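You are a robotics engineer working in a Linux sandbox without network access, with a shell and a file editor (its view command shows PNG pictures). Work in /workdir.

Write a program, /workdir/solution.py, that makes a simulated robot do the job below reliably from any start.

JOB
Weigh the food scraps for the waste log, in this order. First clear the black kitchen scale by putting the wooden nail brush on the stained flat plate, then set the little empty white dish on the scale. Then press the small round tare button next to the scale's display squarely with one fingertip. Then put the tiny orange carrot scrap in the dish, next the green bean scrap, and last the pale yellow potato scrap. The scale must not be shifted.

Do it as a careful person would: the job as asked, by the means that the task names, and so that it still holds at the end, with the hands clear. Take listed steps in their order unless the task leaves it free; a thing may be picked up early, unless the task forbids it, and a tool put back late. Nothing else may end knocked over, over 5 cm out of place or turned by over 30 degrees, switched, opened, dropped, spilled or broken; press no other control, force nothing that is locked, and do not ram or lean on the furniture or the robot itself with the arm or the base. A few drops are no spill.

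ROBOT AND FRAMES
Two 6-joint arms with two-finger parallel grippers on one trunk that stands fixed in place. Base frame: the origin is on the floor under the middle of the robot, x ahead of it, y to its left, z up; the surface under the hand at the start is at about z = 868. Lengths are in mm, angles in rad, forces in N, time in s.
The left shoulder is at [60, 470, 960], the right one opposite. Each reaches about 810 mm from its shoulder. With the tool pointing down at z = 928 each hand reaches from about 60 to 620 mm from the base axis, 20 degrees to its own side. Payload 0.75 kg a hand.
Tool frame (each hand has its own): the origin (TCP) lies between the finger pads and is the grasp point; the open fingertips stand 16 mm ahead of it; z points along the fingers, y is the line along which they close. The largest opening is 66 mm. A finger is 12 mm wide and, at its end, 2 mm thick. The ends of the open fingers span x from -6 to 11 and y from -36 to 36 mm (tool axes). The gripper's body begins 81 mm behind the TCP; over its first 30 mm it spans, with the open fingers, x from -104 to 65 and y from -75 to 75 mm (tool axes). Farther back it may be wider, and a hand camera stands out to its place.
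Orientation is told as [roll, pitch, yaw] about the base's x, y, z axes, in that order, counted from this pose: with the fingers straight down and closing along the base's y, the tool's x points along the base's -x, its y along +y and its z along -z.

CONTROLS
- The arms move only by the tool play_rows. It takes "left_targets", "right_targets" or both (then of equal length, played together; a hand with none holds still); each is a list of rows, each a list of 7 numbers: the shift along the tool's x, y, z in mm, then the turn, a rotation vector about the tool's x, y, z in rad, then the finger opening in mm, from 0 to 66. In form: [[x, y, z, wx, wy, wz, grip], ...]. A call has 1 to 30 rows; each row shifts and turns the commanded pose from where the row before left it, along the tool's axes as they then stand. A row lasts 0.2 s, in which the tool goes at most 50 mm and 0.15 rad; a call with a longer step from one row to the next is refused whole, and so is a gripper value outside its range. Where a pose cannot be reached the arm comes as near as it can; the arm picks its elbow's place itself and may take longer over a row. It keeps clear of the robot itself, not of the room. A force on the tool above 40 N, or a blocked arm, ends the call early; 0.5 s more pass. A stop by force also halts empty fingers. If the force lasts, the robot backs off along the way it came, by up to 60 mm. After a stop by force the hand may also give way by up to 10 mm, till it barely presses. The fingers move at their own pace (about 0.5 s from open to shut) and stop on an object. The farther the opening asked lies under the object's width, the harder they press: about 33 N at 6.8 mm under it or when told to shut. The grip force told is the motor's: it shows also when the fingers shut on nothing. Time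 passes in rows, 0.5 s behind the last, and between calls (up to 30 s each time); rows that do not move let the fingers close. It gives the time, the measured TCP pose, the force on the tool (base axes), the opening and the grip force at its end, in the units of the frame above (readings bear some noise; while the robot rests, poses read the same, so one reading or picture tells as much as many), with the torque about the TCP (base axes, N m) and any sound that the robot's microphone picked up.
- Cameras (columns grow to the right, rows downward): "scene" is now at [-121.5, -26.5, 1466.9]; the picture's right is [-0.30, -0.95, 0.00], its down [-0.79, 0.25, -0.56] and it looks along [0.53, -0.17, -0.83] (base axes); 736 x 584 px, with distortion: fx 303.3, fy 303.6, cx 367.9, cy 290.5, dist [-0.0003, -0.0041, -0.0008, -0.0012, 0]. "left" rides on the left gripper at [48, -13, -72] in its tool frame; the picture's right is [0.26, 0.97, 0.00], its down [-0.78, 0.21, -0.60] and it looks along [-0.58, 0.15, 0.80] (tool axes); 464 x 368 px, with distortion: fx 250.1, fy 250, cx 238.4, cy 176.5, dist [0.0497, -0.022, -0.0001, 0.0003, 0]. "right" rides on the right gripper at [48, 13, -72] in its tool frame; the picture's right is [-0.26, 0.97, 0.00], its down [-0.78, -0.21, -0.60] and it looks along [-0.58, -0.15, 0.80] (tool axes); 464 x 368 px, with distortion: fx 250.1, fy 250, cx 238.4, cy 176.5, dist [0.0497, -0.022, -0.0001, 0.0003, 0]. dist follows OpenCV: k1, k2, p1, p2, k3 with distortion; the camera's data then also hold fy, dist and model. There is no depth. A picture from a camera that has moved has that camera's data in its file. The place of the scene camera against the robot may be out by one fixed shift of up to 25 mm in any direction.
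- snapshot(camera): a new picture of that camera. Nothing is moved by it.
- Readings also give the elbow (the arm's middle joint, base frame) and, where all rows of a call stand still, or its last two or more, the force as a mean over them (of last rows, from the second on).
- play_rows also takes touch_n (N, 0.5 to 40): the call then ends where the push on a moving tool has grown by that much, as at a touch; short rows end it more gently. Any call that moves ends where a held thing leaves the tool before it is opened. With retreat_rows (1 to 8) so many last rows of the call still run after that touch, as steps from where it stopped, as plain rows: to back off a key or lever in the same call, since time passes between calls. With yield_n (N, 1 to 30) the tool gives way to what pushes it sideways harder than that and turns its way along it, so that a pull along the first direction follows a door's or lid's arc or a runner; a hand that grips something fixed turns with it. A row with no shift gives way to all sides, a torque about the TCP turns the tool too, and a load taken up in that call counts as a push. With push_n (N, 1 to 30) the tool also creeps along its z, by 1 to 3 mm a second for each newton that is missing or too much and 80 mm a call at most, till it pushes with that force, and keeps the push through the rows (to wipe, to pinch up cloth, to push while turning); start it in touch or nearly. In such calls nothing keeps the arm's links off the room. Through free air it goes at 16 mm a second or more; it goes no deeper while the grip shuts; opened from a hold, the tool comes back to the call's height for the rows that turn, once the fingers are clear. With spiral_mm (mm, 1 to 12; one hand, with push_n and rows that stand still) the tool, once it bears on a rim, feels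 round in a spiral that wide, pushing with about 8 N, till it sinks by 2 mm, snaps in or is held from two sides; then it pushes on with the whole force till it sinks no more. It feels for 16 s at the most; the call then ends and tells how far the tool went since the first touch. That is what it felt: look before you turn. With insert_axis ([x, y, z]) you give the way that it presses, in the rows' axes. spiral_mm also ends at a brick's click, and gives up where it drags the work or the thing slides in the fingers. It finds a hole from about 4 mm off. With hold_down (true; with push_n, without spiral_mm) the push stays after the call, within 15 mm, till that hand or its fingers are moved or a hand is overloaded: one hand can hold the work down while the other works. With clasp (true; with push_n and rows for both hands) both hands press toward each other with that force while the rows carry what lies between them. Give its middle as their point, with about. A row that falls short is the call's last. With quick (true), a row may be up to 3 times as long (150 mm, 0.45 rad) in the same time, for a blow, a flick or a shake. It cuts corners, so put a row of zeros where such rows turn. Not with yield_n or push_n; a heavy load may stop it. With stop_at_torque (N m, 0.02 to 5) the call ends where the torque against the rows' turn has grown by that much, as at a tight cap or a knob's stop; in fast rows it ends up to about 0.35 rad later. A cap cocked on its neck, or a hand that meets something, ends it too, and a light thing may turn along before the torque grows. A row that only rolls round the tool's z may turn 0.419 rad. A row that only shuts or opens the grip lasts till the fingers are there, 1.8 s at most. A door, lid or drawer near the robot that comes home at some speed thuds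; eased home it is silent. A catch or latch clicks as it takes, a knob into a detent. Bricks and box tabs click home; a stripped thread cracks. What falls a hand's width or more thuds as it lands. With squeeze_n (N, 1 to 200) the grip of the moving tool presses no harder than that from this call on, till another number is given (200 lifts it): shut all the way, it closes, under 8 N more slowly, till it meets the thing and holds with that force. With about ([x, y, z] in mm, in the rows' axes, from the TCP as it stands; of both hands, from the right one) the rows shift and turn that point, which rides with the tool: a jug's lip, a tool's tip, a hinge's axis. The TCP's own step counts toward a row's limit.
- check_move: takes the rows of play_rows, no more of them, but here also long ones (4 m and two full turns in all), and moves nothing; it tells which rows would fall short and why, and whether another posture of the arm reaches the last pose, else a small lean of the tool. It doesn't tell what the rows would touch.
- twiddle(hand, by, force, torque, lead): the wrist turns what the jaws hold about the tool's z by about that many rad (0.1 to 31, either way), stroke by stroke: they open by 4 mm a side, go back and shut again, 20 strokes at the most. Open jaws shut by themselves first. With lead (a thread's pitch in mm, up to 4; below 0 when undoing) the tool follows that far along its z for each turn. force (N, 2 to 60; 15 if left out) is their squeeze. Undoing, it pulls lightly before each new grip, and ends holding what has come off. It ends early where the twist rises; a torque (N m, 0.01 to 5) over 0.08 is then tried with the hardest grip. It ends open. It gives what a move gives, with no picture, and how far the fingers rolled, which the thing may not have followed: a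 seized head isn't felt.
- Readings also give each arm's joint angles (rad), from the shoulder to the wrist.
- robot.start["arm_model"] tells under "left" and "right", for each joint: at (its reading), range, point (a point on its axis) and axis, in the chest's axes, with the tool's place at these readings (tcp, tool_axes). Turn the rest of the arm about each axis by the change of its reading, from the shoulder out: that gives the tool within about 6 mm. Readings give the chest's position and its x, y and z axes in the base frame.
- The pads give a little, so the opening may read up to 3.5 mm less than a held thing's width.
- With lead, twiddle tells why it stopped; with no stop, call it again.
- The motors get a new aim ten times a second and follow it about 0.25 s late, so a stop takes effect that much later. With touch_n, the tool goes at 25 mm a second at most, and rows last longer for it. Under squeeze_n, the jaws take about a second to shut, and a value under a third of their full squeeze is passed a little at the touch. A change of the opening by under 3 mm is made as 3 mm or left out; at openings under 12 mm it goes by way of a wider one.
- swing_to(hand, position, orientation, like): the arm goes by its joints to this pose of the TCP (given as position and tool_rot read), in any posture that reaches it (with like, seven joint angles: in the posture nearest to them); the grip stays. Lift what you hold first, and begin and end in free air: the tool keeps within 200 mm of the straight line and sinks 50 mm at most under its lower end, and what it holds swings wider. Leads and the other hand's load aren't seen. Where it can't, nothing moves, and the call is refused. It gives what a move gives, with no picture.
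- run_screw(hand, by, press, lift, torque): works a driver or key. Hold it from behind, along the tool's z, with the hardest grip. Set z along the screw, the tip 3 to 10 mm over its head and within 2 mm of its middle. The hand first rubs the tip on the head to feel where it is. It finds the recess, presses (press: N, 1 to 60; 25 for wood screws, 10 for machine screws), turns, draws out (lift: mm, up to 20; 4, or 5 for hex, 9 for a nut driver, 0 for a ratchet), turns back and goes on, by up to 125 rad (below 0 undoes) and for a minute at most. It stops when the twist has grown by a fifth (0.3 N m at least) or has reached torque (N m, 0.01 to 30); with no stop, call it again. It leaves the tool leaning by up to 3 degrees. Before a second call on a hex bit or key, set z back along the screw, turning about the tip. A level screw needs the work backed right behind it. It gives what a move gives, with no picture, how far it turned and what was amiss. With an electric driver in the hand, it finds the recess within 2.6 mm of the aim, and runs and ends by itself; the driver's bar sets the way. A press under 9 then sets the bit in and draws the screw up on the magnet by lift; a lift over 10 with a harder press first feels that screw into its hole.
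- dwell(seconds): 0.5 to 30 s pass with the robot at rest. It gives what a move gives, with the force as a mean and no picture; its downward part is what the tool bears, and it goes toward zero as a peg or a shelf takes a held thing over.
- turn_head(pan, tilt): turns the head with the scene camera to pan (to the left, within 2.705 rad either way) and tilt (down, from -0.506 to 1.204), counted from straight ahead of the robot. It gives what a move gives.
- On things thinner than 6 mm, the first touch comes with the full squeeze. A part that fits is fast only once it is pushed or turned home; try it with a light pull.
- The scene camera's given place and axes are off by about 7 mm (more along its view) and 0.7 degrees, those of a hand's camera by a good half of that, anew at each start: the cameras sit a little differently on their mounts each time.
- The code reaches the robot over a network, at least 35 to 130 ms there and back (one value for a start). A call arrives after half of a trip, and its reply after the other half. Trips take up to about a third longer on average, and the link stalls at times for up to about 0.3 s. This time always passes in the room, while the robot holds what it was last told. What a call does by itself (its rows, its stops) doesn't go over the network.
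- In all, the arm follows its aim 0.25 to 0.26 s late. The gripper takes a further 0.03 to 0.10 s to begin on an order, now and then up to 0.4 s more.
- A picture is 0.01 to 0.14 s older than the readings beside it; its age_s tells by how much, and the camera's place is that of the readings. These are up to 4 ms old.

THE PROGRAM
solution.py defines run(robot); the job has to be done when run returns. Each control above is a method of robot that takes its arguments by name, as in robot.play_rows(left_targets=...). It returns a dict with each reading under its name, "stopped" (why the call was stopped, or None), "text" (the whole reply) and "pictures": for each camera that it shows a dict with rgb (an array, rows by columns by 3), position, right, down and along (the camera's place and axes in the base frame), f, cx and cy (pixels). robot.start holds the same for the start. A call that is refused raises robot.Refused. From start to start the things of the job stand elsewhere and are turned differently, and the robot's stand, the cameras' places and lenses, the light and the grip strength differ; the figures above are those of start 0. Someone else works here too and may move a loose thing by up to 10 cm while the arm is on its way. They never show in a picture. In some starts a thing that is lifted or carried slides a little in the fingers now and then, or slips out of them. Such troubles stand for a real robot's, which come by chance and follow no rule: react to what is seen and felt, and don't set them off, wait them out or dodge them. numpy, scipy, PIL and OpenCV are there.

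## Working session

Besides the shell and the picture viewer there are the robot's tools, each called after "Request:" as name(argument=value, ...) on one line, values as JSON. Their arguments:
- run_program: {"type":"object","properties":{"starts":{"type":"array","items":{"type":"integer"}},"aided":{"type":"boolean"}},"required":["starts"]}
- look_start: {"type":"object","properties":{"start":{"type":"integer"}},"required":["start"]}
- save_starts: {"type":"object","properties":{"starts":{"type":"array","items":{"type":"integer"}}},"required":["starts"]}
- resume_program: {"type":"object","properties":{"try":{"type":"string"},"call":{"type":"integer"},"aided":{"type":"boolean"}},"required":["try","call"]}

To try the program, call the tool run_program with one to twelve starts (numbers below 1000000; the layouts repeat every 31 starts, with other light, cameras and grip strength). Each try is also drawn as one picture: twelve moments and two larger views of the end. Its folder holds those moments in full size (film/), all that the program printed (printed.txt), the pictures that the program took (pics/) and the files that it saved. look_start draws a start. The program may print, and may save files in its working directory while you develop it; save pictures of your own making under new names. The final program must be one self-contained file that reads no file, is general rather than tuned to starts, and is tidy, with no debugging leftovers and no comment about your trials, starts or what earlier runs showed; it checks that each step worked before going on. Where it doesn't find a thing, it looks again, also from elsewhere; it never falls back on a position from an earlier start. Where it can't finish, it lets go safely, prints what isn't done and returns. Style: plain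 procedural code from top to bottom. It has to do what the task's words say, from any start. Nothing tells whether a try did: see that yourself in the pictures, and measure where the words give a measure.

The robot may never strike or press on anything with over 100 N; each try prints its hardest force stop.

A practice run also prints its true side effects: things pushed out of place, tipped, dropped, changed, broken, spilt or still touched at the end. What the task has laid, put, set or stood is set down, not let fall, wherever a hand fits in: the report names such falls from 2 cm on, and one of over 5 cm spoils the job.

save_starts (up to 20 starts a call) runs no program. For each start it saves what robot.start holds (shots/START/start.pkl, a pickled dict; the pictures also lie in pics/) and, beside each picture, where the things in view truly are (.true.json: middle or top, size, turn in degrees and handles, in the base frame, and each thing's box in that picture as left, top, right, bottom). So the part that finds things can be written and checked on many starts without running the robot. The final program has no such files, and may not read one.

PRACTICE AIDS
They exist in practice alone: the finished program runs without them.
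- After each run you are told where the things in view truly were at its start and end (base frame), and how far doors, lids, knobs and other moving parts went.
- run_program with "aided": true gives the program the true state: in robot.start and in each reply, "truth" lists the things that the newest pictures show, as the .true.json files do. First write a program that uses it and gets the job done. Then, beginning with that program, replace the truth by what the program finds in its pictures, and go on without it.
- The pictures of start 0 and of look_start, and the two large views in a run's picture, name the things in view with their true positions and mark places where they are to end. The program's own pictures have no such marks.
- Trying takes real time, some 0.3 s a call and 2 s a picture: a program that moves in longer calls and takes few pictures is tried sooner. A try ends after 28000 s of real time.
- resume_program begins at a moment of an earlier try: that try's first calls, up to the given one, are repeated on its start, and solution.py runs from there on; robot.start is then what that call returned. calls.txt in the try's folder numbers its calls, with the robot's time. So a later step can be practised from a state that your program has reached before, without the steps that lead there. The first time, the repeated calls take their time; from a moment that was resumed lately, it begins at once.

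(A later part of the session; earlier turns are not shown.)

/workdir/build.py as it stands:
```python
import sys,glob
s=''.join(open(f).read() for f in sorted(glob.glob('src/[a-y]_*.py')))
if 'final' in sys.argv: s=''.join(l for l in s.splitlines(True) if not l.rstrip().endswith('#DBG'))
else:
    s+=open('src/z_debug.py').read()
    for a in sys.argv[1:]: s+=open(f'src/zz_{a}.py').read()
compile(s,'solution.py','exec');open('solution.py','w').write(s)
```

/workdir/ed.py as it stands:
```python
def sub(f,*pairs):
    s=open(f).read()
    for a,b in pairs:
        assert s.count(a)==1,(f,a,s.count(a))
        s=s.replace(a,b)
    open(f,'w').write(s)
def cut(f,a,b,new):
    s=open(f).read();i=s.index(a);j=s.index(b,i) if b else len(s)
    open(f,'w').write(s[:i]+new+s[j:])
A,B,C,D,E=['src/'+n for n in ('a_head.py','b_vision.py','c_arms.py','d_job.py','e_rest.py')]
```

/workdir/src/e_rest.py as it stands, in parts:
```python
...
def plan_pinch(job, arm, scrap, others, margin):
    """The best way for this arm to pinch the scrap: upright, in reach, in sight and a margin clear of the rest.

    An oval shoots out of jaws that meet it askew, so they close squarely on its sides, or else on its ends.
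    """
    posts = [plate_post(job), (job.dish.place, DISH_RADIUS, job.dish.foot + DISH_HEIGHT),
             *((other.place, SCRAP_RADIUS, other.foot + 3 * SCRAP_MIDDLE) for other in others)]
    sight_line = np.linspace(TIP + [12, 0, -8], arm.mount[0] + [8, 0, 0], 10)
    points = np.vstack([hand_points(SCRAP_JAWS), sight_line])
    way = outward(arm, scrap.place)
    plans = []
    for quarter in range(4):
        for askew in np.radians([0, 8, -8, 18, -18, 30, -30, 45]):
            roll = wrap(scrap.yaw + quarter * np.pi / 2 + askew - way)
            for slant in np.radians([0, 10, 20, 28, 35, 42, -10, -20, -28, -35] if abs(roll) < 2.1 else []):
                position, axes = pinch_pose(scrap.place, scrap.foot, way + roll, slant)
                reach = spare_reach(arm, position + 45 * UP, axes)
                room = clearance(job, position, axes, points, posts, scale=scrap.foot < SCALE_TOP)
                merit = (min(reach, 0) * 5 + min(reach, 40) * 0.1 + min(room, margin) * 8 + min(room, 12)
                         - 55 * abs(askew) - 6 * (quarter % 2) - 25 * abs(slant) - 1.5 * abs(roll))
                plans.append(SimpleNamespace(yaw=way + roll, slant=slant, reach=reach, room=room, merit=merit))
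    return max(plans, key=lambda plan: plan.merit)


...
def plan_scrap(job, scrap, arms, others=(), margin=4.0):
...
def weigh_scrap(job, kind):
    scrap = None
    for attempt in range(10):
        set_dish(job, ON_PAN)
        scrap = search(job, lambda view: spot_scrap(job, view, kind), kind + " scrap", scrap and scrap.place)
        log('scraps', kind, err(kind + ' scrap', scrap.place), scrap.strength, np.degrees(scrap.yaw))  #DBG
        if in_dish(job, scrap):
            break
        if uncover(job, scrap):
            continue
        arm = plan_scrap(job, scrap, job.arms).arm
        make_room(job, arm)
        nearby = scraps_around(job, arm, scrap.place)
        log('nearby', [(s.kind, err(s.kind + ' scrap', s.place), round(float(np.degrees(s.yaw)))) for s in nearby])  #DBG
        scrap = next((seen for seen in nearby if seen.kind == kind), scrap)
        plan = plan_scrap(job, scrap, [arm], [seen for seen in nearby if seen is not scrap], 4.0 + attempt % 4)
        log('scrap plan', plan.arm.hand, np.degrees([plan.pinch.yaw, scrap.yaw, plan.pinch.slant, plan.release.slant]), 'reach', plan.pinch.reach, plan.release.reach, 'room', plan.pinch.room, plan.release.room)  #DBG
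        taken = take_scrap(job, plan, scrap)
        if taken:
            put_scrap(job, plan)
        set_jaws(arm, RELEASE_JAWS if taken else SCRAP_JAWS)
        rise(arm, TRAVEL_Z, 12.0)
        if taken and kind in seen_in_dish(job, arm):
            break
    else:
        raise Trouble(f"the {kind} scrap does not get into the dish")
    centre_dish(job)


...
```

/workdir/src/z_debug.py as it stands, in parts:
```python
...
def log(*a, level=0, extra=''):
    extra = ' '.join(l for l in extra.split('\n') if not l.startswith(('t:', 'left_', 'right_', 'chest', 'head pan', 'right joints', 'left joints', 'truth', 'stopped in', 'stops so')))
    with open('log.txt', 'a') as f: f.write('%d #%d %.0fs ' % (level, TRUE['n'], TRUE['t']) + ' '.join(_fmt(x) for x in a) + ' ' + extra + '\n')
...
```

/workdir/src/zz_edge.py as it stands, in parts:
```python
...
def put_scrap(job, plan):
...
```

```bash
cd /workdir && cat src/zz_pinch.py; ls runs | cut -d_ -f1 | uniq -c | tr '\n' ' '; grep -h "TRIAL" runs/02[0-2]*/log.txt | head -5; grep -c "TRIAL" runs/019*/log.txt runs/02[0-2]*/log.txt
```

```text
def _test(robot):
    job = SimpleNamespace(robot=robot, arms=[make_arm(robot, hand) for hand in ("left", "right")],
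                          scene_shift=np.zeros(3), scale=None, plate=None, dish=None, timer=None)
    get_ready(job)
    job.plate = search(job, lambda view: spot_plate(job, view), "plate")
    job.dish = search(job, lambda view: spot_dish(job, view), "dish")
    arm = job.arms[1]
    rng = np.random.default_rng(int(job.scale.place[0] * 100))
    scraps = {s.kind: s for s in spot_scraps(job, scene_view(job))}
    done = 0
    for trial in range(400):
        if done >= NTRIALS or not scraps: break
        kind = rng.choice(list(scraps))
        scrap = scraps[kind]
        slant = np.radians(rng.choice(SLANTS)); askew = np.radians(rng.choice(ASKEWS))
        def options(scrap):
            posts = crockery_posts(job) + scrap_posts([s for k, s in scraps.items() if k != kind])
            out = []
            for yaw in (scrap.yaw + askew, scrap.yaw - askew, scrap.yaw + askew + np.pi, scrap.yaw - askew + np.pi):
                roll = wrap(yaw - outward(arm, scrap.place))
                position, axes = pinch_pose(scrap.place, scrap.foot, yaw, slant)
                if abs(roll) < 2.1 and spare_reach(arm, position + 45 * UP, axes) > 0 and clearance(job, position, axes, SCRAP_JAWS, posts) > 7:
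                    out.append((abs(roll), outward(arm, scrap.place) + roll))
            return sorted(out)
        if not options(scrap): continue
        if getattr(scrap, 'stale', True):
            seen = spot_scrap(job, look_from(arm, scrap.place, 125, 0), kind, scrap.place, 150)
            if seen is None:
                del scraps[kind]; continue
            scrap = scraps[kind] = seen; scrap.stale = False
            if not options(scrap): continue
        yaw = options(scrap)[0][1]
        want = rng.uniform(*WANT); press = rng.choice(PRESS); squeeze = float(rng.choice(SQUEEZE))
        plan = SimpleNamespace(arm=arm, kind=kind, pinch=SimpleNamespace(yaw=yaw, slant=slant), drift=(want + 7 * max(slant - 0.2, 0)) * heading(yaw))
        set_jaws(arm, SCRAP_JAWS)
        scrap.stale = True
        seen = scrap
        for _ in range(3):
            seen = straddle_scrap(job, plan, seen); ease_off(arm)
            close_up = seen and spot_scrap(job, hand_view(arm), kind, seen.place, 25)
            if close_up is None: break
            along, across = (spin((pinch_pose(s.place, s.foot, yaw, slant)[0] - tool_pose(arm)[0])[:2], -yaw) for s in (seen, close_up))
            if abs(along[0]) < 2.2 and abs(across[1]) < 3.5 or _ == 2: break
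            rise(arm, tool_pose(arm)[0][2] + 16, 12.0)
        if close_up is not None:
            before = np.array(TRUE['now'][kind + ' scrap']['centre'])
            log('YAWS', np.degrees([wrap(scrap.yaw - yaw, np.pi), wrap(seen.yaw - yaw, np.pi), wrap(close_up.yaw - yaw, np.pi)]), str(TRUE['now'][kind + ' scrap']), np.degrees(yaw))
            ws = []
            for opening in ((20.5, 17.3, 14.1, 10.9, 7.7) if press == 1 else (7.7,)):
                arm.opening = opening; play(arm, [arm.aim] * 2, squeeze_n=squeeze); ws.append(arm.width)
            set_jaws(arm, 0.0, squeeze)
            w0 = arm.width; log('WS', ws, w0)
            hand_view(arm)
            after = np.array(TRUE['now'][kind + ' scrap']['centre'])
            position, axes = tool_pose(arm)
            w1 = w2 = 0
            if w0 > 3:
                rise(arm, position[2] + 40, 12.0); w1 = arm.width
                if w1 > 3:
                    move(arm, position + 10 * UP, axes, 8.0); w2 = arm.width
                    if w2 > 3 and feel_down(arm, position[2] + 8, position[2] - 8): ease_off(arm)
            log('TRIAL', kind, 'slant %.0f ask %.0f press %.0f sq %.1f a %.1f a2 %.1f c %.1f w0 %.1f w1 %.1f w2 %.1f moved %.1f pic %d' % (np.degrees(slant), np.degrees(abs(wrap(yaw - scrap.yaw, np.pi))), press, squeeze, along[0], across[0], across[1], w0, w1, w2, (after - before)[:2] @ heading(yaw), len(KEPT) - 1))
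            done += 1
        set_jaws(arm, SCRAP_JAWS)
        rise(arm, TRAVEL_Z, 25.0)
    print('trials', done)
_run = _test
NTRIALS, SLANTS, ASKEWS, WANT, PRESS, SQUEEZE = 40, [0, 0, 18, 30, -20], [0, 25, 45, 65, 90], (-1, 1), [1, 1, 2], [4]
      1 002       1 004       1 005       4 006       1 007       3 008       6 009       3 010       1 011       4 012       4 013       6 014       8 015       4 016       4 017       9 018       4 019       4 020       4 021       4 022       6 023       6 024      12 025       6 026 0 #52 84s TRIAL bean slant 18 ask 45 press 1 sq 4.0 a 1.2 a2 1.5 c 0.2 w0 0.0 w1 0.0 w2 0.0 moved -15.2 pic 14 
0 #78 122s TRIAL carrot slant 30 ask 45 press 1 sq 4.0 a -4.3 a2 -4.5 c 0.4 w0 0.0 w1 0.0 w2 0.0 moved -24.7 pic 19 
0 #102 158s TRIAL carrot slant 0 ask 0 press 1 sq 4.0 a -0.8 a2 -1.3 c -1.0 w0 1.9 w1 0.0 w2 0.0 moved -7.1 pic 24 
0 #140 210s TRIAL carrot slant 0 ask 0 press 1 sq 4.0 a 1.0 a2 1.0 c -0.0 w0 9.8 w1 9.8 w2 9.8 moved -2.0 pic 29 
0 #182 264s TRIAL bean slant 30 ask 90 press 1 sq 4.0 a 0.3 a2 -0.0 c 0.8 w0 15.8 w1 15.8 w2 15.8 moved -1.0 pic 34 
runs/019_start15/log.txt:38
runs/019_start23/log.txt:40
runs/019_start30/log.txt:40
runs/019_start4/log.txt:40
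runs/020_start23/log.txt:45
runs/020_start27/log.txt:40
runs/020_start30/log.txt:45
runs/020_start9/log.txt:15
runs/021_start15/log.txt:16
runs/021_start23/log.txt:19
runs/021_start27/log.txt:38
runs/021_start30/log.txt:45
runs/022_start15/log.txt:40
runs/022_start23/log.txt:27
runs/022_start27/log.txt:40
runs/022_start30/log.txt:40
```

```bash
cd /workdir && cat > /tmp/s2.py <<'EOF'
import glob,re,collections,numpy as np
R=[]
for d in sorted(glob.glob('runs/019*')+glob.glob('runs/02[012]*')):
    for l in open(d+'/log.txt'):
        if 'TRIAL' in l:
            p=l.split('TRIAL')[1].split();r={p[i]:float(p[i+1]) for i in range(1,len(p)-1,2)};r['run']=d[5:8];R.append(r)
for run in ('019','020','021','022'):
    T=collections.defaultdict(list)
    for r in R:
        if r['run']==run: T[(r['slant'],r.get('ask',0))].append(r)
    for k in sorted(T):
        if k[1] not in (0,90): continue
        s=sorted(T[k],key=lambda r:r['a'])
        print(run,k,'%d/%d'%(sum(r['w2']>4 for r in s),len(s)),' '.join('%.0f%s'%(r['a'],'+' if r['w2']>4 else ('x' if r['moved']>0 else 'y')) for r in s))
EOF
python3 /tmp/s2.py
```

```text
019 (-20.0, 0.0) 7/18 -4y -3x -2x -2+ -2y -1x -1+ -1y 0x 1y 2y 2+ 2+ 2x 2+ 3+ 3+ 5y
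019 (-20.0, 90.0) 6/11 -3+ -1+ -0+ 0y 2+ 2+ 2y 3+ 4x 4x 6x
019 (0.0, 0.0) 22/32 -5+ -4+ -3y -3+ -3+ -3+ -3y -2y -2+ -2+ -2y -1+ -1y -0+ 0+ 0y 1+ 1+ 1y 2+ 2+ 2+ 2y 4+ 4x 4+ 4+ 5+ 5+ 5+ 5x 6+
019 (0.0, 90.0) 9/13 -5+ -2+ -2+ -2y 0+ 2+ 2y 3+ 4+ 4+ 5y 5+ 8x
019 (20.0, 0.0) 5/14 -10y -7y -3+ -2+ -1x -0+ 0y 1x 1x 1+ 2y 2y 4+ 5x
019 (20.0, 90.0) 2/6 -5y -4+ -1x -0+ 1x 2y
019 (30.0, 0.0) 11/17 -10y -9y -8y -7y -7+ -7+ -6+ -5+ -5+ -4+ -4+ -2+ -1+ 1y 1+ 2+ 4x
019 (30.0, 90.0) 1/6 -7y -7y -6y -4+ 0y 1x
020 (-20.0, 0.0) 9/13 -8y -4x -3+ -2+ -2y -2+ -2+ -2+ -1x 0+ 0+ 0+ 2+
020 (-20.0, 90.0) 6/8 -4y -3+ -0+ 0+ 1y 1+ 1+ 2+
020 (0.0, 0.0) 20/22 -3+ -3+ -2+ -2+ -2+ -2+ -2+ -2+ -2+ -2+ -1+ -1+ -1y -1+ -1+ -1+ -0+ 1+ 1+ 1+ 2+ 5y
020 (0.0, 90.0) 3/3 -3+ 2+ 2+
020 (18.0, 0.0) 15/21 -6y -4+ -3+ -3+ -3+ -1+ -0+ -0y 0+ 0+ 1+ 1+ 2+ 2y 2+ 2+ 2y 2+ 4+ 4x 6x
020 (18.0, 90.0) 10/13 -7y -5+ -5+ -4y -4y -3+ -2+ -2+ 1+ 2+ 2+ 2+ 3+
020 (30.0, 0.0) 13/22 -12y -6y -6y -4+ -4y -3y -3+ -2+ -2+ -2+ -1+ -1+ -1+ -0+ 1x 1+ 2+ 2+ 2y 3+ 4x 7x
020 (30.0, 90.0) 6/11 -5y -4+ -2y -1y -0y -0+ 0+ 1+ 2x 2+ 4+
021 (-20.0, 0.0) 4/5 -2+ -1+ 0+ 2x 2+
021 (-20.0, 90.0) 6/7 -1+ -1+ -0+ -0+ 0+ 1x 2+
021 (0.0, 0.0) 14/16 -2+ -1+ 0+ -0+ 0+ 1x 1+ 1+ 1+ 1+ 1+ 1+ 2+ 3+ 3x 3+
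021 (0.0, 90.0) 12/12 -1+ -1+ -1+ 0+ 0+ 1+ 1+ 1+ 2+ 2+ 2+ 2+
021 (18.0, 0.0) 6/7 -2+ -1+ -0+ -0+ -0+ 2+ 3y
021 (18.0, 90.0) 2/6 -7y -4y -2y -2+ -2y -1+
021 (30.0, 0.0) 1/5 -11y -9y -3y 1+ 4y
021 (30.0, 90.0) 1/3 -5y -4y -0+
022 (-20.0, 0.0) 3/3 -1+ -0+ 1+
022 (-20.0, 90.0) 5/7 -2+ -1+ -0+ 0x 0+ 1x 1+
022 (0.0, 0.0) 9/9 -1+ -0+ 0+ 0+ 0+ 1+ 1+ 1+ 1+
022 (0.0, 90.0) 13/13 -2+ -0+ -0+ -0+ 0+ 0+ 0+ 0+ 1+ 1+ 1+ 1+ 2+
022 (18.0, 0.0) 5/6 -1+ -0+ -0x 1+ 2+ 2+
022 (18.0, 90.0) 2/2 0+ 1+
022 (30.0, 0.0) 2/2 -2+ -2+
022 (30.0, 90.0) 6/6 -1+ 0+ 0+ 0+ 1+ 1+
```

```bash
cd /workdir && cat > /tmp/x.py <<'EOF'
from ed import *
sub(E, ('''                         - 55 * abs(askew) - 6 * (quarter % 2) - 25 * abs(slant) - 1.5 * abs(roll))
''', '''                         - 55 * abs(askew) - 6 * (quarter % 2) - 25 * abs(slant) - 30 * slant ** 2 - 1.5 * abs(roll))
'''),
('''    scrap = None
    for attempt in range(10):
''', '''    scrap, misses = None, 0
    for _ in range(12):
'''),
('''        plan = plan_scrap(job, scrap, [arm], [seen for seen in nearby if seen is not scrap], 4.0 + attempt % 4)
''', '''        plan = plan_scrap(job, scrap, [arm], [seen for seen in nearby if seen is not scrap], 4.0 + misses % 4)
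'''),
('''        if taken:
            put_scrap(job, plan)
''', '''        if taken:
            put_scrap(job, plan)
        misses = 0 if taken else misses + 1
'''))
EOF
PYTHONPATH=.:$PYTHONPATH python3 /tmp/x.py; python3 build.py
```

```text
(no output)
```

Request:
run_program(starts=[32,34,35,40,41,44,46,48,50,52,53,54], aided=true)

```text
start 32: the program ran to its end; ended at 722 s after 544 calls; force stops 0; side effects: none; picture: runs/027_start32/film.png
truly, at the start (base frame, mm): nail brush middle [371.0, -10.0, 903.0], turned -76.0 degrees; used plate middle [600.0, -25.0, 878.0], turned -90.0 degrees; tablet dish middle [412.0, 202.0, 883.0], turned -105.0 degrees; kitchen scale pan top [371.0, -10.0, 886.0], turned -76.0 degrees; kitchen scale tare button middle [284.0, -88.0, 887.0], slid to -0.0 (shut 0.0, open 2.0); carrot scrap middle [515.0, -175.0, 871.0], turned 65.0 degrees; bean scrap middle [327.0, -230.0, 871.0], turned 87.0 degrees; potato scrap middle [479.0, -245.0, 871.0], turned -125.0 degrees; kitchen scale middle [354.0, -14.0, 877.0], turned -76.0 degrees; dial middle [340.0, -305.0, 916.0], turned to 0.0 degrees (shut 0.0, open 355.0); kitchen timer middle [340.0, -305.0, 885.0], turned -90.0 degrees; top bench drawer unit drawer middle [518.0, 100.0, 744.0], slid to 0.0 (shut 0.0, open 475.0)
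truly, at the end (base frame, mm): nail brush middle [608.0, -46.0, 891.0], turned -123.0 degrees; used plate middle [600.0, -25.0, 878.0], turned -90.0 degrees; tablet dish middle [364.0, -15.0, 901.0], turned -130.0 degrees; kitchen scale pan top [371.0, -10.0, 886.0], turned -76.0 degrees; kitchen scale tare button middle [284.0, -88.0, 887.0], slid to -0.0 (shut 0.0, open 2.0); potato scrap middle [479.0, -245.0, 871.0], turned -125.0 degrees; kitchen scale middle [354.0, -14.0, 877.0], turned -76.0 degrees; dial middle [340.0, -305.0, 916.0], turned to 0.0 degrees (shut 0.0, open 355.0); kitchen timer middle [340.0, -305.0, 885.0], turned -90.0 degrees
truly, parts that move: kitchen scale tare button slides from 0 (shut) to 2 (open) mm: -0 at the start, -0 to 2 on the way, -0 at the end; dial turns from 0 (shut) to 355 (open) degrees: 0 at the start, 0 to 0 on the way, 0 at the end; top bench drawer unit drawer slides from 0 (shut) to 475 (open) mm: 0 at the start, 0 to 0 on the way, 0 at the end; second bench drawer unit drawer slides from 0 (shut) to 475 (open) mm: 0 at the start, 0 to 0 on the way, 0 at the end; red stop button slides from 0 (shut) to 4 (open) mm: -0 at the start, -0 to -0 on the way, -0 at the end; green wash button slides from 0 (shut) to 4 (open) mm: -0 at the start, -0 to -0 on the way, -0 at the end; belt switch turns from 0 (shut) to 50 (open) degrees: 0 at the start, 0 to 0 on the way, 0 at the end
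Stopped: the carrot scrap does not get into the dish. Not done: carrot scrap in the dish, bean scrap in the dish, potato scrap in the dish, last check.

start 34: the program ran to its end; ended at 404 s after 277 calls; force stops 0; side effects: none; picture: runs/027_start34/film.png
truly, at the start (base frame, mm): nail brush middle [348.0, 39.0, 903.0], turned -90.0 degrees; used plate middle [647.0, 54.0, 878.0], turned 19.0 degrees; tablet dish middle [346.0, 227.0, 883.0], turned 107.0 degrees; kitchen scale pan top [348.0, 39.0, 886.0], turned -90.0 degrees; kitchen scale tare button middle [244.0, -16.0, 887.0], slid to -0.0 (shut 0.0, open 2.0); carrot scrap middle [402.0, -182.0, 871.0], turned -167.0 degrees; bean scrap middle [315.0, -96.0, 871.0], turned -33.0 degrees; potato scrap middle [378.0, -250.0, 871.0], turned 54.0 degrees; kitchen scale middle [330.0, 39.0, 877.0], turned -90.0 degrees; dial middle [290.0, -241.0, 916.0], turned to 0.0 degrees (shut 0.0, open 355.0); kitchen timer middle [290.0, -241.0, 885.0], turned -90.0 degrees; top bench drawer unit drawer middle [468.0, 300.0, 744.0], slid to 0.0 (shut 0.0, open 475.0)
truly, at the end (base frame, mm): nail brush middle [637.0, 67.0, 891.0], turned -36.0 degrees; used plate middle [647.0, 54.0, 878.0], turned 19.0 degrees; tablet dish middle [343.0, 41.0, 901.0], turned 94.0 degrees; kitchen scale pan top [348.0, 39.0, 886.0], turned -90.0 degrees; kitchen scale tare button middle [244.0, -16.0, 887.0], slid to -0.0 (shut 0.0, open 2.0); carrot scrap middle [362.0, 47.0, 897.0], turned -121.0 degrees; bean scrap middle [338.0, 31.0, 897.0], turned 55.0 degrees; potato scrap middle [338.0, 62.0, 897.0], turned 155.0 degrees; kitchen scale middle [330.0, 39.0, 877.0], turned -90.0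 degrees; dial middle [290.0, -241.0, 916.0], turned to 0.0 degrees (shut 0.0, open 355.0); kitchen timer middle [290.0, -241.0, 885.0], turned -90.0 degrees
truly, parts that move: kitchen scale tare button slides from 0 (shut) to 2 (open) mm: -0 at the start, -0 to 2 on the way, -0 at the end; dial turns from 0 (shut) to 355 (open) degrees: 0 at the start, 0 to 0 on the way, 0 at the end; top bench drawer unit drawer slides from 0 (shut) to 475 (open) mm: 0 at the start, 0 to 0 on the way, 0 at the end; second bench drawer unit drawer slides from 0 (shut) to 475 (open) mm: 0 at the start, 0 to 0 on the way, 0 at the end; red stop button slides from 0 (shut) to 4 (open) mm: -0 at the start, -0 to -0 on the way, -0 at the end; green wash button slides from 0 (shut) to 4 (open) mm: -0 at the start, -0 to -0 on the way, -0 at the end; left bench cupboard door turns from 0 (shut) to 108 (open) degrees: 0 at the start, 0 to 0 on the way, 0 at the end; right bench cupboard door turns from 0 (shut) to 108 (open) degrees: 0 at the start, 0 to 0 on the way, 0 at the end
Done: the brush is on the plate, the scale is tared and the three scraps are in the dish.

start 35: the program ran to its end; ended at 416 s after 303 calls; force stops 0; side effects: none; picture: runs/027_start35/film.png
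truly, at the start (base frame, mm): nail brush middle [333.0, 38.0, 903.0], turned -101.0 degrees; used plate middle [602.0, 72.0, 878.0], turned 139.0 degrees; tablet dish middle [360.0, 312.0, 883.0], turned 14.0 degrees; kitchen scale pan top [333.0, 38.0, 886.0], turned -101.0 degrees; kitchen scale tare button middle [220.0, 3.0, 887.0], slid to -0.0 (shut 0.0, open 2.0); carrot scrap middle [358.0, -147.0, 871.0], turned 170.0 degrees; bean scrap middle [447.0, -152.0, 871.0], turned 176.0 degrees; potato scrap middle [353.0, -202.0, 871.0], turned -94.0 degrees; kitchen scale middle [315.0, 41.0, 877.0], turned -101.0 degrees; dial middle [290.0, -240.0, 916.0], turned to 0.0 degrees (shut 0.0, open 355.0); kitchen timer middle [290.0, -240.0, 885.0], turned -90.0 degrees; top bench drawer unit drawer middle [468.0, 200.0, 744.0], slid to 0.0 (shut 0.0, open 475.0)
truly, at the end (base frame, mm): nail brush middle [614.0, 81.0, 891.0], turned -36.0 degrees; used plate middle [602.0, 72.0, 878.0], turned 139.0 degrees; tablet dish middle [339.0, 48.0, 901.0], turned -34.0 degrees; kitchen scale pan top [333.0, 38.0, 886.0], turned -101.0 degrees; kitchen scale tare button middle [220.0, 3.0, 887.0], slid to -0.0 (shut 0.0, open 2.0); carrot scrap middle [358.0, 55.0, 897.0], turned -121.0 degrees; bean scrap middle [333.0, 38.0, 897.0], turned -118.0 degrees; potato scrap middle [337.0, 72.0, 897.0], turned -32.0 degrees; kitchen scale middle [315.0, 41.0, 877.0], turned -101.0 degrees; dial middle [290.0, -240.0, 916.0], turned to 0.0 degrees (shut 0.0, open 355.0); kitchen timer middle [290.0, -240.0, 885.0], turned -90.0 degrees
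truly, parts that move: kitchen scale tare button slides from 0 (shut) to 2 (open) mm: -0 at the start, -0 to 2 on the way, -0 at the end; dial turns from 0 (shut) to 355 (open) degrees: 0 at the start, 0 to 0 on the way, 0 at the end; top bench drawer unit drawer slides from 0 (shut) to 475 (open) mm: 0 at the start, 0 to 0 on the way, 0 at the end; second bench drawer unit drawer slides from 0 (shut) to 475 (open) mm: 0 at the start, 0 to 0 on the way, 0 at the end; red stop button slides from 0 (shut) to 4 (open) mm: -0 at the start, -0 to -0 on the way, -0 at the end; green wash button slides from 0 (shut) to 4 (open) mm: -0 at the start, -0 to -0 on the way, -0 at the end; belt switch turns from 0 (shut) to 50 (open) degrees: 0 at the start, 0 to 0 on the way, 0 at the end; main switch turns from 0 (shut) to 90 (open) degrees: 0 at the start, 0 to 0 on the way, 0 at the end
Done: the brush is on the plate, the scale is tared and the three scraps are in the dish.

start 40: the program ran to its end; ended at 172 s after 63 calls; force stops 0; side effects: none; picture: runs/027_start40/film.png
truly, at the start (base frame, mm): nail brush middle [368.0, 64.0, 903.0], turned -94.0 degrees; used plate middle [600.0, 80.0, 878.0], turned -90.0 degrees; tablet dish middle [421.0, 315.0, 883.0], turned 40.0 degrees; kitchen scale pan top [368.0, 64.0, 886.0], turned -94.0 degrees; kitchen scale tare button middle [261.0, 16.0, 887.0], slid to -0.0 (shut 0.0, open 2.0); carrot scrap middle [483.0, -119.0, 871.0], turned 106.0 degrees; bean scrap middle [456.0, -164.0, 871.0], turned 71.0 degrees; potato scrap middle [419.0, -181.0, 871.0], turned 155.0 degrees; kitchen scale middle [350.0, 65.0, 877.0], turned -94.0 degrees; dial middle [340.0, -200.0, 916.0], turned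 to 0.0 degrees (shut 0.0, open 355.0); kitchen timer middle [340.0, -200.0, 885.0], turned -90.0 degrees; top bench drawer unit drawer middle [518.0, 200.0, 744.0], slid to 0.0 (shut 0.0, open 475.0)
truly, at the end (base frame, mm): nail brush middle [368.0, 64.0, 903.0], turned -94.0 degrees; used plate middle [600.0, 80.0, 878.0], turned -90.0 degrees; tablet dish middle [421.0, 315.0, 883.0], turned 40.0 degrees; kitchen scale pan top [368.0, 64.0, 886.0], turned -94.0 degrees; kitchen scale tare button middle [261.0, 16.0, 887.0], slid to -0.0 (shut 0.0, open 2.0); carrot scrap middle [483.0, -119.0, 871.0], turned 106.0 degrees; bean scrap middle [456.0, -164.0, 871.0], turned 71.0 degrees; potato scrap middle [419.0, -181.0, 871.0], turned 155.0 degrees; kitchen scale middle [350.0, 65.0, 877.0], turned -94.0 degrees; dial middle [340.0, -200.0, 916.0], turned to 0.0 degrees (shut 0.0, open 355.0); kitchen timer middle [340.0, -200.0, 885.0], turned -90.0 degrees
truly, parts that move: kitchen scale tare button slides from 0 (shut) to 2 (open) mm: -0 at the start, -0 to -0 on the way, -0 at the end; dial turns from 0 (shut) to 355 (open) degrees: 0 at the start, 0 to 0 on the way, 0 at the end; top bench drawer unit drawer slides from 0 (shut) to 475 (open) mm: 0 at the start, 0 to 0 on the way, 0 at the end; second bench drawer unit drawer slides from 0 (shut) to 475 (open) mm: 0 at the start, 0 to 0 on the way, 0 at the end
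Stopped: the brush does not stay on the plate. Not done: brush on the plate, dish on the scale, tare, carrot scrap in the dish, bean scrap in the dish, potato scrap in the dish, last check.

start 41: the program ran to its end; ended at 405 s after 287 calls; force stops 0; side effects: none; picture: runs/027_start41/film.png
truly, at the start (base frame, mm): nail brush middle [348.0, 22.0, 903.0], turned -90.0 degrees; used plate middle [605.0, 40.0, 878.0], turned 102.0 degrees; tablet dish middle [381.0, 270.0, 883.0], turned 102.0 degrees; kitchen scale pan top [348.0, 22.0, 886.0], turned -90.0 degrees; kitchen scale tare button middle [244.0, -33.0, 887.0], slid to -0.0 (shut 0.0, open 2.0); carrot scrap middle [446.0, -156.0, 871.0], turned -57.0 degrees; bean scrap middle [299.0, -170.0, 871.0], turned 119.0 degrees; kitchen scale middle [330.0, 22.0, 877.0], turned -90.0 degrees; dial middle [290.0, -258.0, 916.0], turned to 0.0 degrees (shut 0.0, open 355.0); kitchen timer middle [290.0, -258.0, 885.0], turned -90.0 degrees; top bench drawer unit drawer middle [468.0, 150.0, 744.0], slid to 0.0 (shut 0.0, open 475.0)
truly, at the end (base frame, mm): nail brush middle [598.0, 38.0, 891.0], turned -38.0 degrees; used plate middle [605.0, 40.0, 878.0], turned 102.0 degrees; tablet dish middle [344.0, 21.0, 901.0], turned 74.0 degrees; kitchen scale pan top [348.0, 22.0, 886.0], turned -90.0 degrees; kitchen scale tare button middle [244.0, -33.0, 887.0], slid to -0.0 (shut 0.0, open 2.0); carrot scrap middle [358.0, 31.0, 897.0], turned -118.0 degrees; bean scrap middle [339.0, 11.0, 897.0], turned 65.0 degrees; potato scrap middle [343.0, 47.0, 897.0], turned -29.0 degrees; kitchen scale middle [330.0, 22.0, 877.0], turned -90.0 degrees; dial middle [290.0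, -258.0, 916.0], turned to 0.0 degrees (shut 0.0, open 355.0); kitchen timer middle [290.0, -258.0, 885.0], turned -90.0 degrees
truly, parts that move: kitchen scale tare button slides from 0 (shut) to 2 (open) mm: -0 at the start, -0 to 2 on the way, -0 at the end; dial turns from 0 (shut) to 355 (open) degrees: 0 at the start, 0 to 0 on the way, 0 at the end; top bench drawer unit drawer slides from 0 (shut) to 475 (open) mm: 0 at the start, 0 to 0 on the way, 0 at the end; second bench drawer unit drawer slides from 0 (shut) to 475 (open) mm: 0 at the start, 0 to 0 on the way, 0 at the end; red stop button slides from 0 (shut) to 4 (open) mm: -0 at the start, -0 to -0 on the way, -0 at the end; green wash button slides from 0 (shut) to 4 (open) mm: -0 at the start, -0 to -0 on the way, -0 at the end; belt switch turns from 0 (shut) to 50 (open) degrees: 0 at the start, 0 to 0 on the way, 0 at the end; main switch turns from 0 (shut) to 90 (open) degrees: 0 at the start, 0 to 0 on the way, 0 at the end
Done: the brush is on the plate, the scale is tared and the three scraps are in the dish.

start 44: the program ran to its end; ended at 379 s after 279 calls; force stops 0; side effects: none; picture: runs/027_start44/film.png
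truly, at the start (base frame, mm): nail brush middle [325.0, 40.0, 903.0], turned -75.0 degrees; used plate middle [550.0, 13.0, 878.0], turned -90.0 degrees; tablet dish middle [358.0, 265.0, 883.0], turned -144.0 degrees; kitchen scale pan top [325.0, 40.0, 886.0], turned -75.0 degrees; kitchen scale tare button middle [239.0, -40.0, 887.0], slid to -0.0 (shut 0.0, open 2.0); carrot scrap middle [451.0, -119.0, 871.0], turned -158.0 degrees; bean scrap middle [397.0, -167.0, 871.0], turned -36.0 degrees; potato scrap middle [365.0, -131.0, 871.0], turned -75.0 degrees; kitchen scale middle [308.0, 35.0, 877.0], turned -75.0 degrees; dial middle [290.0, -267.0, 916.0], turned to 0.0 degrees (shut 0.0, open 355.0); kitchen timer middle [290.0, -267.0, 885.0], turned -90.0 degrees; top bench drawer unit drawer middle [468.0, 150.0, 744.0], slid to 0.0 (shut 0.0, open 475.0)
truly, at the end (base frame, mm): nail brush middle [543.0, 15.0, 891.0], turned -44.0 degrees; used plate middle [550.0, 13.0, 878.0], turned -90.0 degrees; tablet dish middle [309.0, 52.0, 901.0], turned -172.0 degrees; kitchen scale pan top [325.0, 40.0, 886.0], turned -75.0 degrees; kitchen scale tare button middle [239.0, -40.0, 887.0], slid to -0.0 (shut 0.0, open 2.0); carrot scrap middle [328.0, 55.0, 897.0], turned -122.0 degrees; bean scrap middle [304.0, 41.0, 897.0], turned 57.0 degrees; potato scrap middle [306.0, 70.0, 897.0], turned -124.0 degrees; kitchen scale middle [308.0, 35.0, 877.0], turned -75.0 degrees; dial middle [290.0, -267.0, 916.0], turned to 0.0 degrees (shut 0.0, open 355.0); kitchen timer middle [290.0, -267.0, 885.0], turned -90.0 degrees
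truly, parts that move: kitchen scale tare button slides from 0 (shut) to 2 (open) mm: -0 at the start, -0 to 2 on the way, -0 at the end; dial turns from 0 (shut) to 355 (open) degrees: 0 at the start, 0 to 0 on the way, 0 at the end; top bench drawer unit drawer slides from 0 (shut) to 475 (open) mm: 0 at the start, 0 to 0 on the way, 0 at the end; second bench drawer unit drawer slides from 0 (shut) to 475 (open) mm: 0 at the start, 0 to 0 on the way, 0 at the end; red stop button slides from 0 (shut) to 4 (open) mm: -0 at the start, -0 to -0 on the way, -0 at the end; green wash button slides from 0 (shut) to 4 (open) mm: -0 at the start, -0 to -0 on the way, -0 at the end; belt switch turns from 0 (shut) to 50 (open) degrees: 0 at the start, 0 to 0 on the way, 0 at the end; left bench cupboard door turns from 0 (shut) to 108 (open) degrees: 0 at the start, 0 to 0 on the way, 0 at the end
Done: the brush is on the plate, the scale is tared and the three scraps are in the dish.

start 46: the program ran to its end; ended at 464 s after 336 calls; force stops 0; side effects: none; picture: runs/027_start46/film.png
truly, at the start (base frame, mm): nail brush middle [360.0, -45.0, 903.0], turned -105.0 degrees; used plate middle [591.0, -65.0, 878.0], turned 178.0 degrees; tablet dish middle [416.0, 175.0, 883.0], turned 100.0 degrees; kitchen scale pan top [360.0, -45.0, 886.0], turned -105.0 degrees; kitchen scale tare button middle [246.0, -72.0, 887.0], slid to -0.0 (shut 0.0, open 2.0); carrot scrap middle [269.0, -211.0, 871.0], turned -81.0 degrees; bean scrap middle [356.0, -282.0, 871.0], turned -136.0 degrees; potato scrap middle [408.0, -309.0, 871.0], turned 111.0 degrees; kitchen scale middle [343.0, -40.0, 877.0], turned -105.0 degrees; dial middle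 [290.0, -352.0, 916.0], turned to 0.0 degrees (shut 0.0, open 355.0); kitchen timer middle [290.0, -352.0, 885.0], turned -90.0 degrees; top bench drawer unit drawer middle [468.0, 200.0, 744.0], slid to 0.0 (shut 0.0, open 475.0)
truly, at the end (base frame, mm): nail brush middle [588.0, -66.0, 891.0], turned -143.0 degrees; used plate middle [591.0, -65.0, 878.0], turned 178.0 degrees; tablet dish middle [349.0, -49.0, 901.0], turned 78.0 degrees; kitchen scale pan top [360.0, -45.0, 886.0], turned -105.0 degrees; kitchen scale tare button middle [246.0, -72.0, 887.0], slid to -0.0 (shut 0.0, open 2.0); carrot scrap middle [345.0, -32.0, 897.0], turned -127.0 degrees; bean scrap middle [366.0, -48.0, 897.0], turned -125.0 degrees; potato scrap middle [339.0, -62.0, 897.0], turned 57.0 degrees; kitchen scale middle [343.0, -40.0, 877.0], turned -105.0 degrees; dial middle [290.0, -352.0, 916.0], turned to 0.0 degrees (shut 0.0, open 355.0); kitchen timer middle [290.0, -352.0, 885.0], turned -90.0 degrees
truly, parts that move: kitchen scale tare button slides from 0 (shut) to 2 (open) mm: -0 at the start, -0 to 2 on the way, -0 at the end; dial turns from 0 (shut) to 355 (open) degrees: 0 at the start, 0 to 0 on the way, 0 at the end; top bench drawer unit drawer slides from 0 (shut) to 475 (open) mm: 0 at the start, 0 to 0 on the way, 0 at the end; second bench drawer unit drawer slides from 0 (shut) to 475 (open) mm: 0 at the start, 0 to 0 on the way, 0 at the end; red stop button slides from 0 (shut) to 4 (open) mm: -0 at the start, -0 to -0 on the way, -0 at the end; left bench cupboard door turns from 0 (shut) to 108 (open) degrees: 0 at the start, 0 to 0 on the way, 0 at the end
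Done: the brush is on the plate, the scale is tared and the three scraps are in the dish.

start 48: the program ran to its end; ended at 445 s after 306 calls; force stops 0; side effects: potato scrap was let fall 4 cm into its place; picture: runs/027_start48/film.png
truly, at the start (base frame, mm): nail brush middle [348.0, 53.0, 903.0], turned -90.0 degrees; used plate middle [635.0, 94.0, 878.0], turned -67.0 degrees; tablet dish middle [397.0, 279.0, 883.0], turned 29.0 degrees; kitchen scale pan top [348.0, 53.0, 886.0], turned -90.0 degrees; kitchen scale tare button middle [244.0, -2.0, 887.0], slid to -0.0 (shut 0.0, open 2.0); carrot scrap middle [430.0, -137.0, 871.0], turned -10.0 degrees; bean scrap middle [378.0, -214.0, 871.0], turned 9.0 degrees; potato scrap middle [423.0, -54.0, 871.0], turned -155.0 degrees; kitchen scale middle [330.0, 53.0, 877.0], turned -90.0 degrees; dial middle [290.0, -227.0, 916.0], turned to 0.0 degrees (shut 0.0, open 355.0); kitchen timer middle [290.0, -227.0, 885.0], turned -90.0 degrees; top bench drawer unit drawer middle [468.0, 300.0, 744.0], slid to 0.0 (shut 0.0, open 475.0)
truly, at the end (base frame, mm): nail brush middle [637.0, 96.0, 891.0], turned -33.0 degrees; used plate middle [635.0, 94.0, 878.0], turned -67.0 degrees; tablet dish middle [354.0, 53.0, 901.0], turned 8.0 degrees; kitchen scale pan top [348.0, 53.0, 886.0], turned -90.0 degrees; kitchen scale tare button middle [244.0, -2.0, 887.0], slid to -0.0 (shut 0.0, open 2.0); carrot scrap middle [372.0, 57.0, 897.0], turned 70.0 degrees; bean scrap middle [353.0, 49.0, 897.0], turned 63.0 degrees; potato scrap middle [351.0, 31.0, 897.0], turned -38.0 degrees; kitchen scale middle [330.0, 53.0, 877.0], turned -90.0 degrees; dial middle [290.0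, -227.0, 916.0], turned to 0.0 degrees (shut 0.0, open 355.0); kitchen timer middle [290.0, -227.0, 885.0], turned -90.0 degrees
truly, parts that move: kitchen scale tare button slides from 0 (shut) to 2 (open) mm: -0 at the start, -0 to 2 on the way, -0 at the end; dial turns from 0 (shut) to 355 (open) degrees: 0 at the start, 0 to 0 on the way, 0 at the end; top bench drawer unit drawer slides from 0 (shut) to 475 (open) mm: 0 at the start, 0 to 0 on the way, 0 at the end; second bench drawer unit drawer slides from 0 (shut) to 475 (open) mm: 0 at the start, 0 to 0 on the way, 0 at the end; red stop button slides from 0 (shut) to 4 (open) mm: -0 at the start, -0 to -0 on the way, -0 at the end; green wash button slides from 0 (shut) to 4 (open) mm: -0 at the start, -0 to -0 on the way, -0 at the end; belt switch turns from 0 (shut) to 50 (open) degrees: 0 at the start, 0 to 0 on the way, 0 at the end; left bench cupboard door turns from 0 (shut) to 108 (open) degrees: 0 at the start, 0 to 0 on the way, 0 at the end
Done: the brush is on the plate, the scale is tared and the three scraps are in the dish.

start 50: the program ran to its end; ended at 415 s after 283 calls; force stops 0; side effects: none; picture: runs/027_start50/film.png
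truly, at the start (base frame, mm): nail brush middle [348.0, 35.0, 903.0], turned -90.0 degrees; used plate middle [628.0, 92.0, 878.0], turned -127.0 degrees; tablet dish middle [354.0, 329.0, 883.0], turned -114.0 degrees; kitchen scale pan top [348.0, 35.0, 886.0], turned -90.0 degrees; kitchen scale tare button middle [244.0, -20.0, 887.0], slid to -0.0 (shut 0.0, open 2.0); carrot scrap middle [244.0, -174.0, 871.0], turned -27.0 degrees; bean scrap middle [380.0, -213.0, 871.0], turned -59.0 degrees; potato scrap middle [451.0, -308.0, 871.0], turned -49.0 degrees; kitchen scale middle [330.0, 35.0, 877.0], turned -90.0 degrees; dial middle [290.0, -245.0, 916.0], turned to 0.0 degrees (shut 0.0, open 355.0); kitchen timer middle [290.0, -245.0, 885.0], turned -90.0 degrees; top bench drawer unit drawer middle [468.0, 300.0, 744.0], slid to 0.0 (shut 0.0, open 475.0)
truly, at the end (base frame, mm): nail brush middle [631.0, 99.0, 891.0], turned -32.0 degrees; used plate middle [628.0, 92.0, 878.0], turned -127.0 degrees; tablet dish middle [349.0, 43.0, 901.0], turned -143.0 degrees; kitchen scale pan top [348.0, 35.0, 886.0], turned -90.0 degrees; kitchen scale tare button middle [244.0, -20.0, 887.0], slid to -0.0 (shut 0.0, open 2.0); carrot scrap middle [368.0, 48.0, 897.0], turned 69.0 degrees; bean scrap middle [343.0, 30.0, 897.0], turned -123.0 degrees; potato scrap middle [345.0, 66.0, 897.0], turned 61.0 degrees; kitchen scale middle [330.0, 35.0, 877.0], turned -90.0 degrees; dial middle [290.0, -245.0, 916.0], turned to 0.0 degrees (shut 0.0, open 355.0); kitchen timer middle [290.0, -245.0, 885.0], turned -90.0 degrees
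truly, parts that move: kitchen scale tare button slides from 0 (shut) to 2 (open) mm: -0 at the start, -0 to 2 on the way, -0 at the end; dial turns from 0 (shut) to 355 (open) degrees: 0 at the start, 0 to 0 on the way, 0 at the end; top bench drawer unit drawer slides from 0 (shut) to 475 (open) mm: 0 at the start, 0 to 0 on the way, 0 at the end; second bench drawer unit drawer slides from 0 (shut) to 475 (open) mm: 0 at the start, 0 to 0 on the way, 0 at the end; red stop button slides from 0 (shut) to 4 (open) mm: -0 at the start, -0 to -0 on the way, -0 at the end; green wash button slides from 0 (shut) to 4 (open) mm: -0 at the start, -0 to -0 on the way, -0 at the end; belt switch turns from 0 (shut) to 50 (open) degrees: 0 at the start, 0 to 0 on the way, 0 at the end; left bench cupboard door turns from 0 (shut) to 108 (open) degrees: 0 at the start, 0 to 0 on the way, 0 at the end
Done: the brush is on the plate, the scale is tared and the three scraps are in the dish.

start 52: the program ran to its end; ended at 460 s after 350 calls; force stops 0; side effects: none; picture: runs/027_start52/film.png
truly, at the start (base frame, mm): nail brush middle [348.0, 29.0, 903.0], turned -90.0 degrees; used plate middle [630.0, 119.0, 878.0], turned -15.0 degrees; tablet dish middle [359.0, 296.0, 883.0], turned 67.0 degrees; kitchen scale pan top [348.0, 29.0, 886.0], turned -90.0 degrees; kitchen scale tare button middle [244.0, -26.0, 887.0], slid to -0.0 (shut 0.0, open 2.0); carrot scrap middle [233.0, -227.0, 871.0], turned -177.0 degrees; potato scrap middle [385.0, -88.0, 871.0], turned 11.0 degrees; kitchen scale middle [330.0, 29.0, 877.0], turned -90.0 degrees; dial middle [290.0, -251.0, 916.0], turned to 0.0 degrees (shut 0.0, open 355.0); kitchen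 timer middle [290.0, -251.0, 885.0], turned -90.0 degrees; top bench drawer unit drawer middle [468.0, 300.0, 744.0], slid to 0.0 (shut 0.0, open 475.0)
truly, at the end (base frame, mm): nail brush middle [631.0, 122.0, 891.0], turned -31.0 degrees; used plate middle [630.0, 119.0, 878.0], turned -15.0 degrees; tablet dish middle [341.0, 31.0, 901.0], turned 37.0 degrees; kitchen scale pan top [348.0, 29.0, 886.0], turned -90.0 degrees; kitchen scale tare button middle [244.0, -26.0, 887.0], slid to -0.0 (shut 0.0, open 2.0); carrot scrap middle [359.0, 39.0, 897.0], turned -122.0 degrees; bean scrap middle [336.0, 23.0, 897.0], turned -116.0 degrees; potato scrap middle [339.0, 53.0, 897.0], turned 61.0 degrees; kitchen scale middle [330.0, 29.0, 877.0], turned -90.0 degrees; dial middle [290.0, -251.0, 916.0], turned to 0.0 degrees (shut 0.0, open 355.0); kitchen timer middle [290.0, -251.0, 885.0], turned -90.0 degrees
truly, parts that move: kitchen scale tare button slides from 0 (shut) to 2 (open) mm: -0 at the start, -0 to 2 on the way, -0 at the end; dial turns from 0 (shut) to 355 (open) degrees: 0 at the start, 0 to 0 on the way, 0 at the end; top bench drawer unit drawer slides from 0 (shut) to 475 (open) mm: 0 at the start, 0 to 0 on the way, 0 at the end; second bench drawer unit drawer slides from 0 (shut) to 475 (open) mm: 0 at the start, 0 to 0 on the way, 0 at the end; red stop button slides from 0 (shut) to 4 (open) mm: -0 at the start, -0 to -0 on the way, -0 at the end; green wash button slides from 0 (shut) to 4 (open) mm: -0 at the start, -0 to -0 on the way, -0 at the end; belt switch turns from 0 (shut) to 50 (open) degrees: 0 at the start, 0 to 0 on the way, 0 at the end; left bench cupboard door turns from 0 (shut) to 108 (open) degrees: 0 at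 the start, 0 to 0 on the way, 0 at the end
Done: the brush is on the plate, the scale is tared and the three scraps are in the dish.

start 53: the program ran to its end; ended at 353 s after 247 calls; force stops 0; side effects: none; picture: runs/027_start53/film.png
truly, at the start (base frame, mm): nail brush middle [380.0, 16.0, 903.0], turned -95.0 degrees; used plate middle [600.0, -9.0, 878.0], turned -90.0 degrees; tablet dish middle [422.0, 218.0, 883.0], turned -149.0 degrees; kitchen scale pan top [380.0, 16.0, 886.0], turned -95.0 degrees; kitchen scale tare button middle [272.0, -31.0, 887.0], slid to -0.0 (shut 0.0, open 2.0); carrot scrap middle [285.0, -198.0, 871.0], turned -67.0 degrees; bean scrap middle [427.0, -280.0, 871.0], turned -160.0 degrees; potato scrap middle [392.0, -244.0, 871.0], turned 59.0 degrees; kitchen scale middle [362.0, 17.0, 877.0], turned -95.0 degrees; dial middle [340.0, -289.0, 916.0], turned to 0.0 degrees (shut 0.0, open 355.0); kitchen timer middle [340.0, -289.0, 885.0], turned -90.0 degrees; top bench drawer unit drawer middle [518.0, 150.0, 744.0], slid to 0.0 (shut 0.0, open 475.0)
truly, at the end (base frame, mm): nail brush middle [592.0, -16.0, 891.0], turned -138.0 degrees; used plate middle [600.0, -9.0, 878.0], turned -90.0 degrees; tablet dish middle [377.0, 17.0, 901.0], turned -164.0 degrees; kitchen scale pan top [380.0, 16.0, 886.0], turned -95.0 degrees; kitchen scale tare button middle [272.0, -31.0, 887.0], slid to -0.0 (shut 0.0, open 2.0); carrot scrap middle [371.0, 35.0, 897.0], turned -129.0 degrees; bean scrap middle [397.0, 24.0, 897.0], turned -123.0 degrees; potato scrap middle [372.0, 11.0, 897.0], turned 60.0 degrees; kitchen scale middle [362.0, 17.0, 877.0], turned -95.0 degrees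; dial middle [340.0, -289.0, 916.0], turned to 0.0 degrees (shut 0.0, open 355.0); kitchen timer middle [340.0, -289.0, 885.0], turned -90.0 degrees
truly, parts that move: kitchen scale tare button slides from 0 (shut) to 2 (open) mm: -0 at the start, -0 to 2 on the way, -0 at the end; dial turns from 0 (shut) to 355 (open) degrees: 0 at the start, 0 to 0 on the way, 0 at the end; top bench drawer unit drawer slides from 0 (shut) to 475 (open) mm: 0 at the start, 0 to 0 on the way, 0 at the end; second bench drawer unit drawer slides from 0 (shut) to 475 (open) mm: 0 at the start, 0 to 0 on the way, 0 at the end; red stop button slides from 0 (shut) to 4 (open) mm: -0 at the start, -0 to -0 on the way, -0 at the end; green wash button slides from 0 (shut) to 4 (open) mm: -0 at the start, -0 to -0 on the way, -0 at the end; left bench cupboard door turns from 0 (shut) to 108 (open) degrees: 0 at the start, 0 to 0 on the way, 0 at the end
Done: the brush is on the plate, the scale is tared and the three scraps are in the dish.

start 54: the program ran to its end; ended at 567 s after 404 calls; force stops 0; side effects: none; picture: runs/027_start54/film.png
truly, at the start (base frame, mm): nail brush middle [315.0, -99.0, 903.0], turned -86.0 degrees; used plate middle [583.0, -85.0, 878.0], turned 177.0 degrees; tablet dish middle [416.0, 121.0, 883.0], turned -158.0 degrees; kitchen scale pan top [315.0, -99.0, 886.0], turned -86.0 degrees; kitchen scale tare button middle [215.0, -161.0, 887.0], slid to -0.0 (shut 0.0, open 2.0); carrot scrap middle [371.0, -311.0, 871.0], turned 129.0 degrees; bean scrap middle [413.0, -293.0, 871.0], turned -28.0 degrees; potato scrap middle [442.0, -405.0, 871.0], turned -124.0 degrees; kitchen scale middle [297.0, -100.0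, 877.0], turned -86.0 degrees; dial middle [290.0, -385.0, 916.0], turned to 0.0 degrees (shut 0.0, open 355.0); kitchen timer middle [290.0, -385.0, 885.0], turned -90.0 degrees; top bench drawer unit drawer middle [468.0, 150.0, 744.0], slid to 0.0 (shut 0.0, open 475.0); fork middle [749.0, -490.0, 890.0], turned 20.0 degrees
truly, at the end (base frame, mm): nail brush middle [591.0, -91.0, 891.0], turned -145.0 degrees; used plate middle [583.0, -85.0, 878.0], turned 177.0 degrees; tablet dish middle [326.0, -98.0, 901.0], turned -179.0 degrees; kitchen scale pan top [315.0, -99.0, 886.0], turned -86.0 degrees; kitchen scale tare button middle [215.0, -161.0, 887.0], slid to -0.0 (shut 0.0, open 2.0); carrot scrap middle [319.0, -83.0, 897.0], turned -130.0 degrees; bean scrap middle [343.0, -100.0, 897.0], turned 49.0 degrees; potato scrap middle [318.0, -110.0, 897.0], turned -128.0 degrees; kitchen scale middle [297.0, -100.0, 877.0], turned -86.0 degrees; dial middle [290.0, -385.0, 916.0], turned to 0.0 degrees (shut 0.0, open 355.0); kitchen timer middle [290.0, -385.0, 885.0], turned -90.0 degrees
truly, parts that move: kitchen scale tare button slides from 0 (shut) to 2 (open) mm: -0 at the start, -0 to 2 on the way, -0 at the end; dial turns from 0 (shut) to 355 (open) degrees: 0 at the start, 0 to 0 on the way, 0 at the end; top bench drawer unit drawer slides from 0 (shut) to 475 (open) mm: 0 at the start, 0 to 0 on the way, 0 at the end; second bench drawer unit drawer slides from 0 (shut) to 475 (open) mm: 0 at the start, 0 to 0 on the way, 0 at the end; red stop button slides from 0 (shut) to 4 (open) mm: -0 at the start, -0 to -0 on the way, -0 at the end; left bench cupboard door turns from 0 (shut) to 108 (open) degrees: 0 at the start, 0 to 0 on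 the way, 0 at the end
Done: the brush is on the plate, the scale is tared and the three scraps are in the dish.
```

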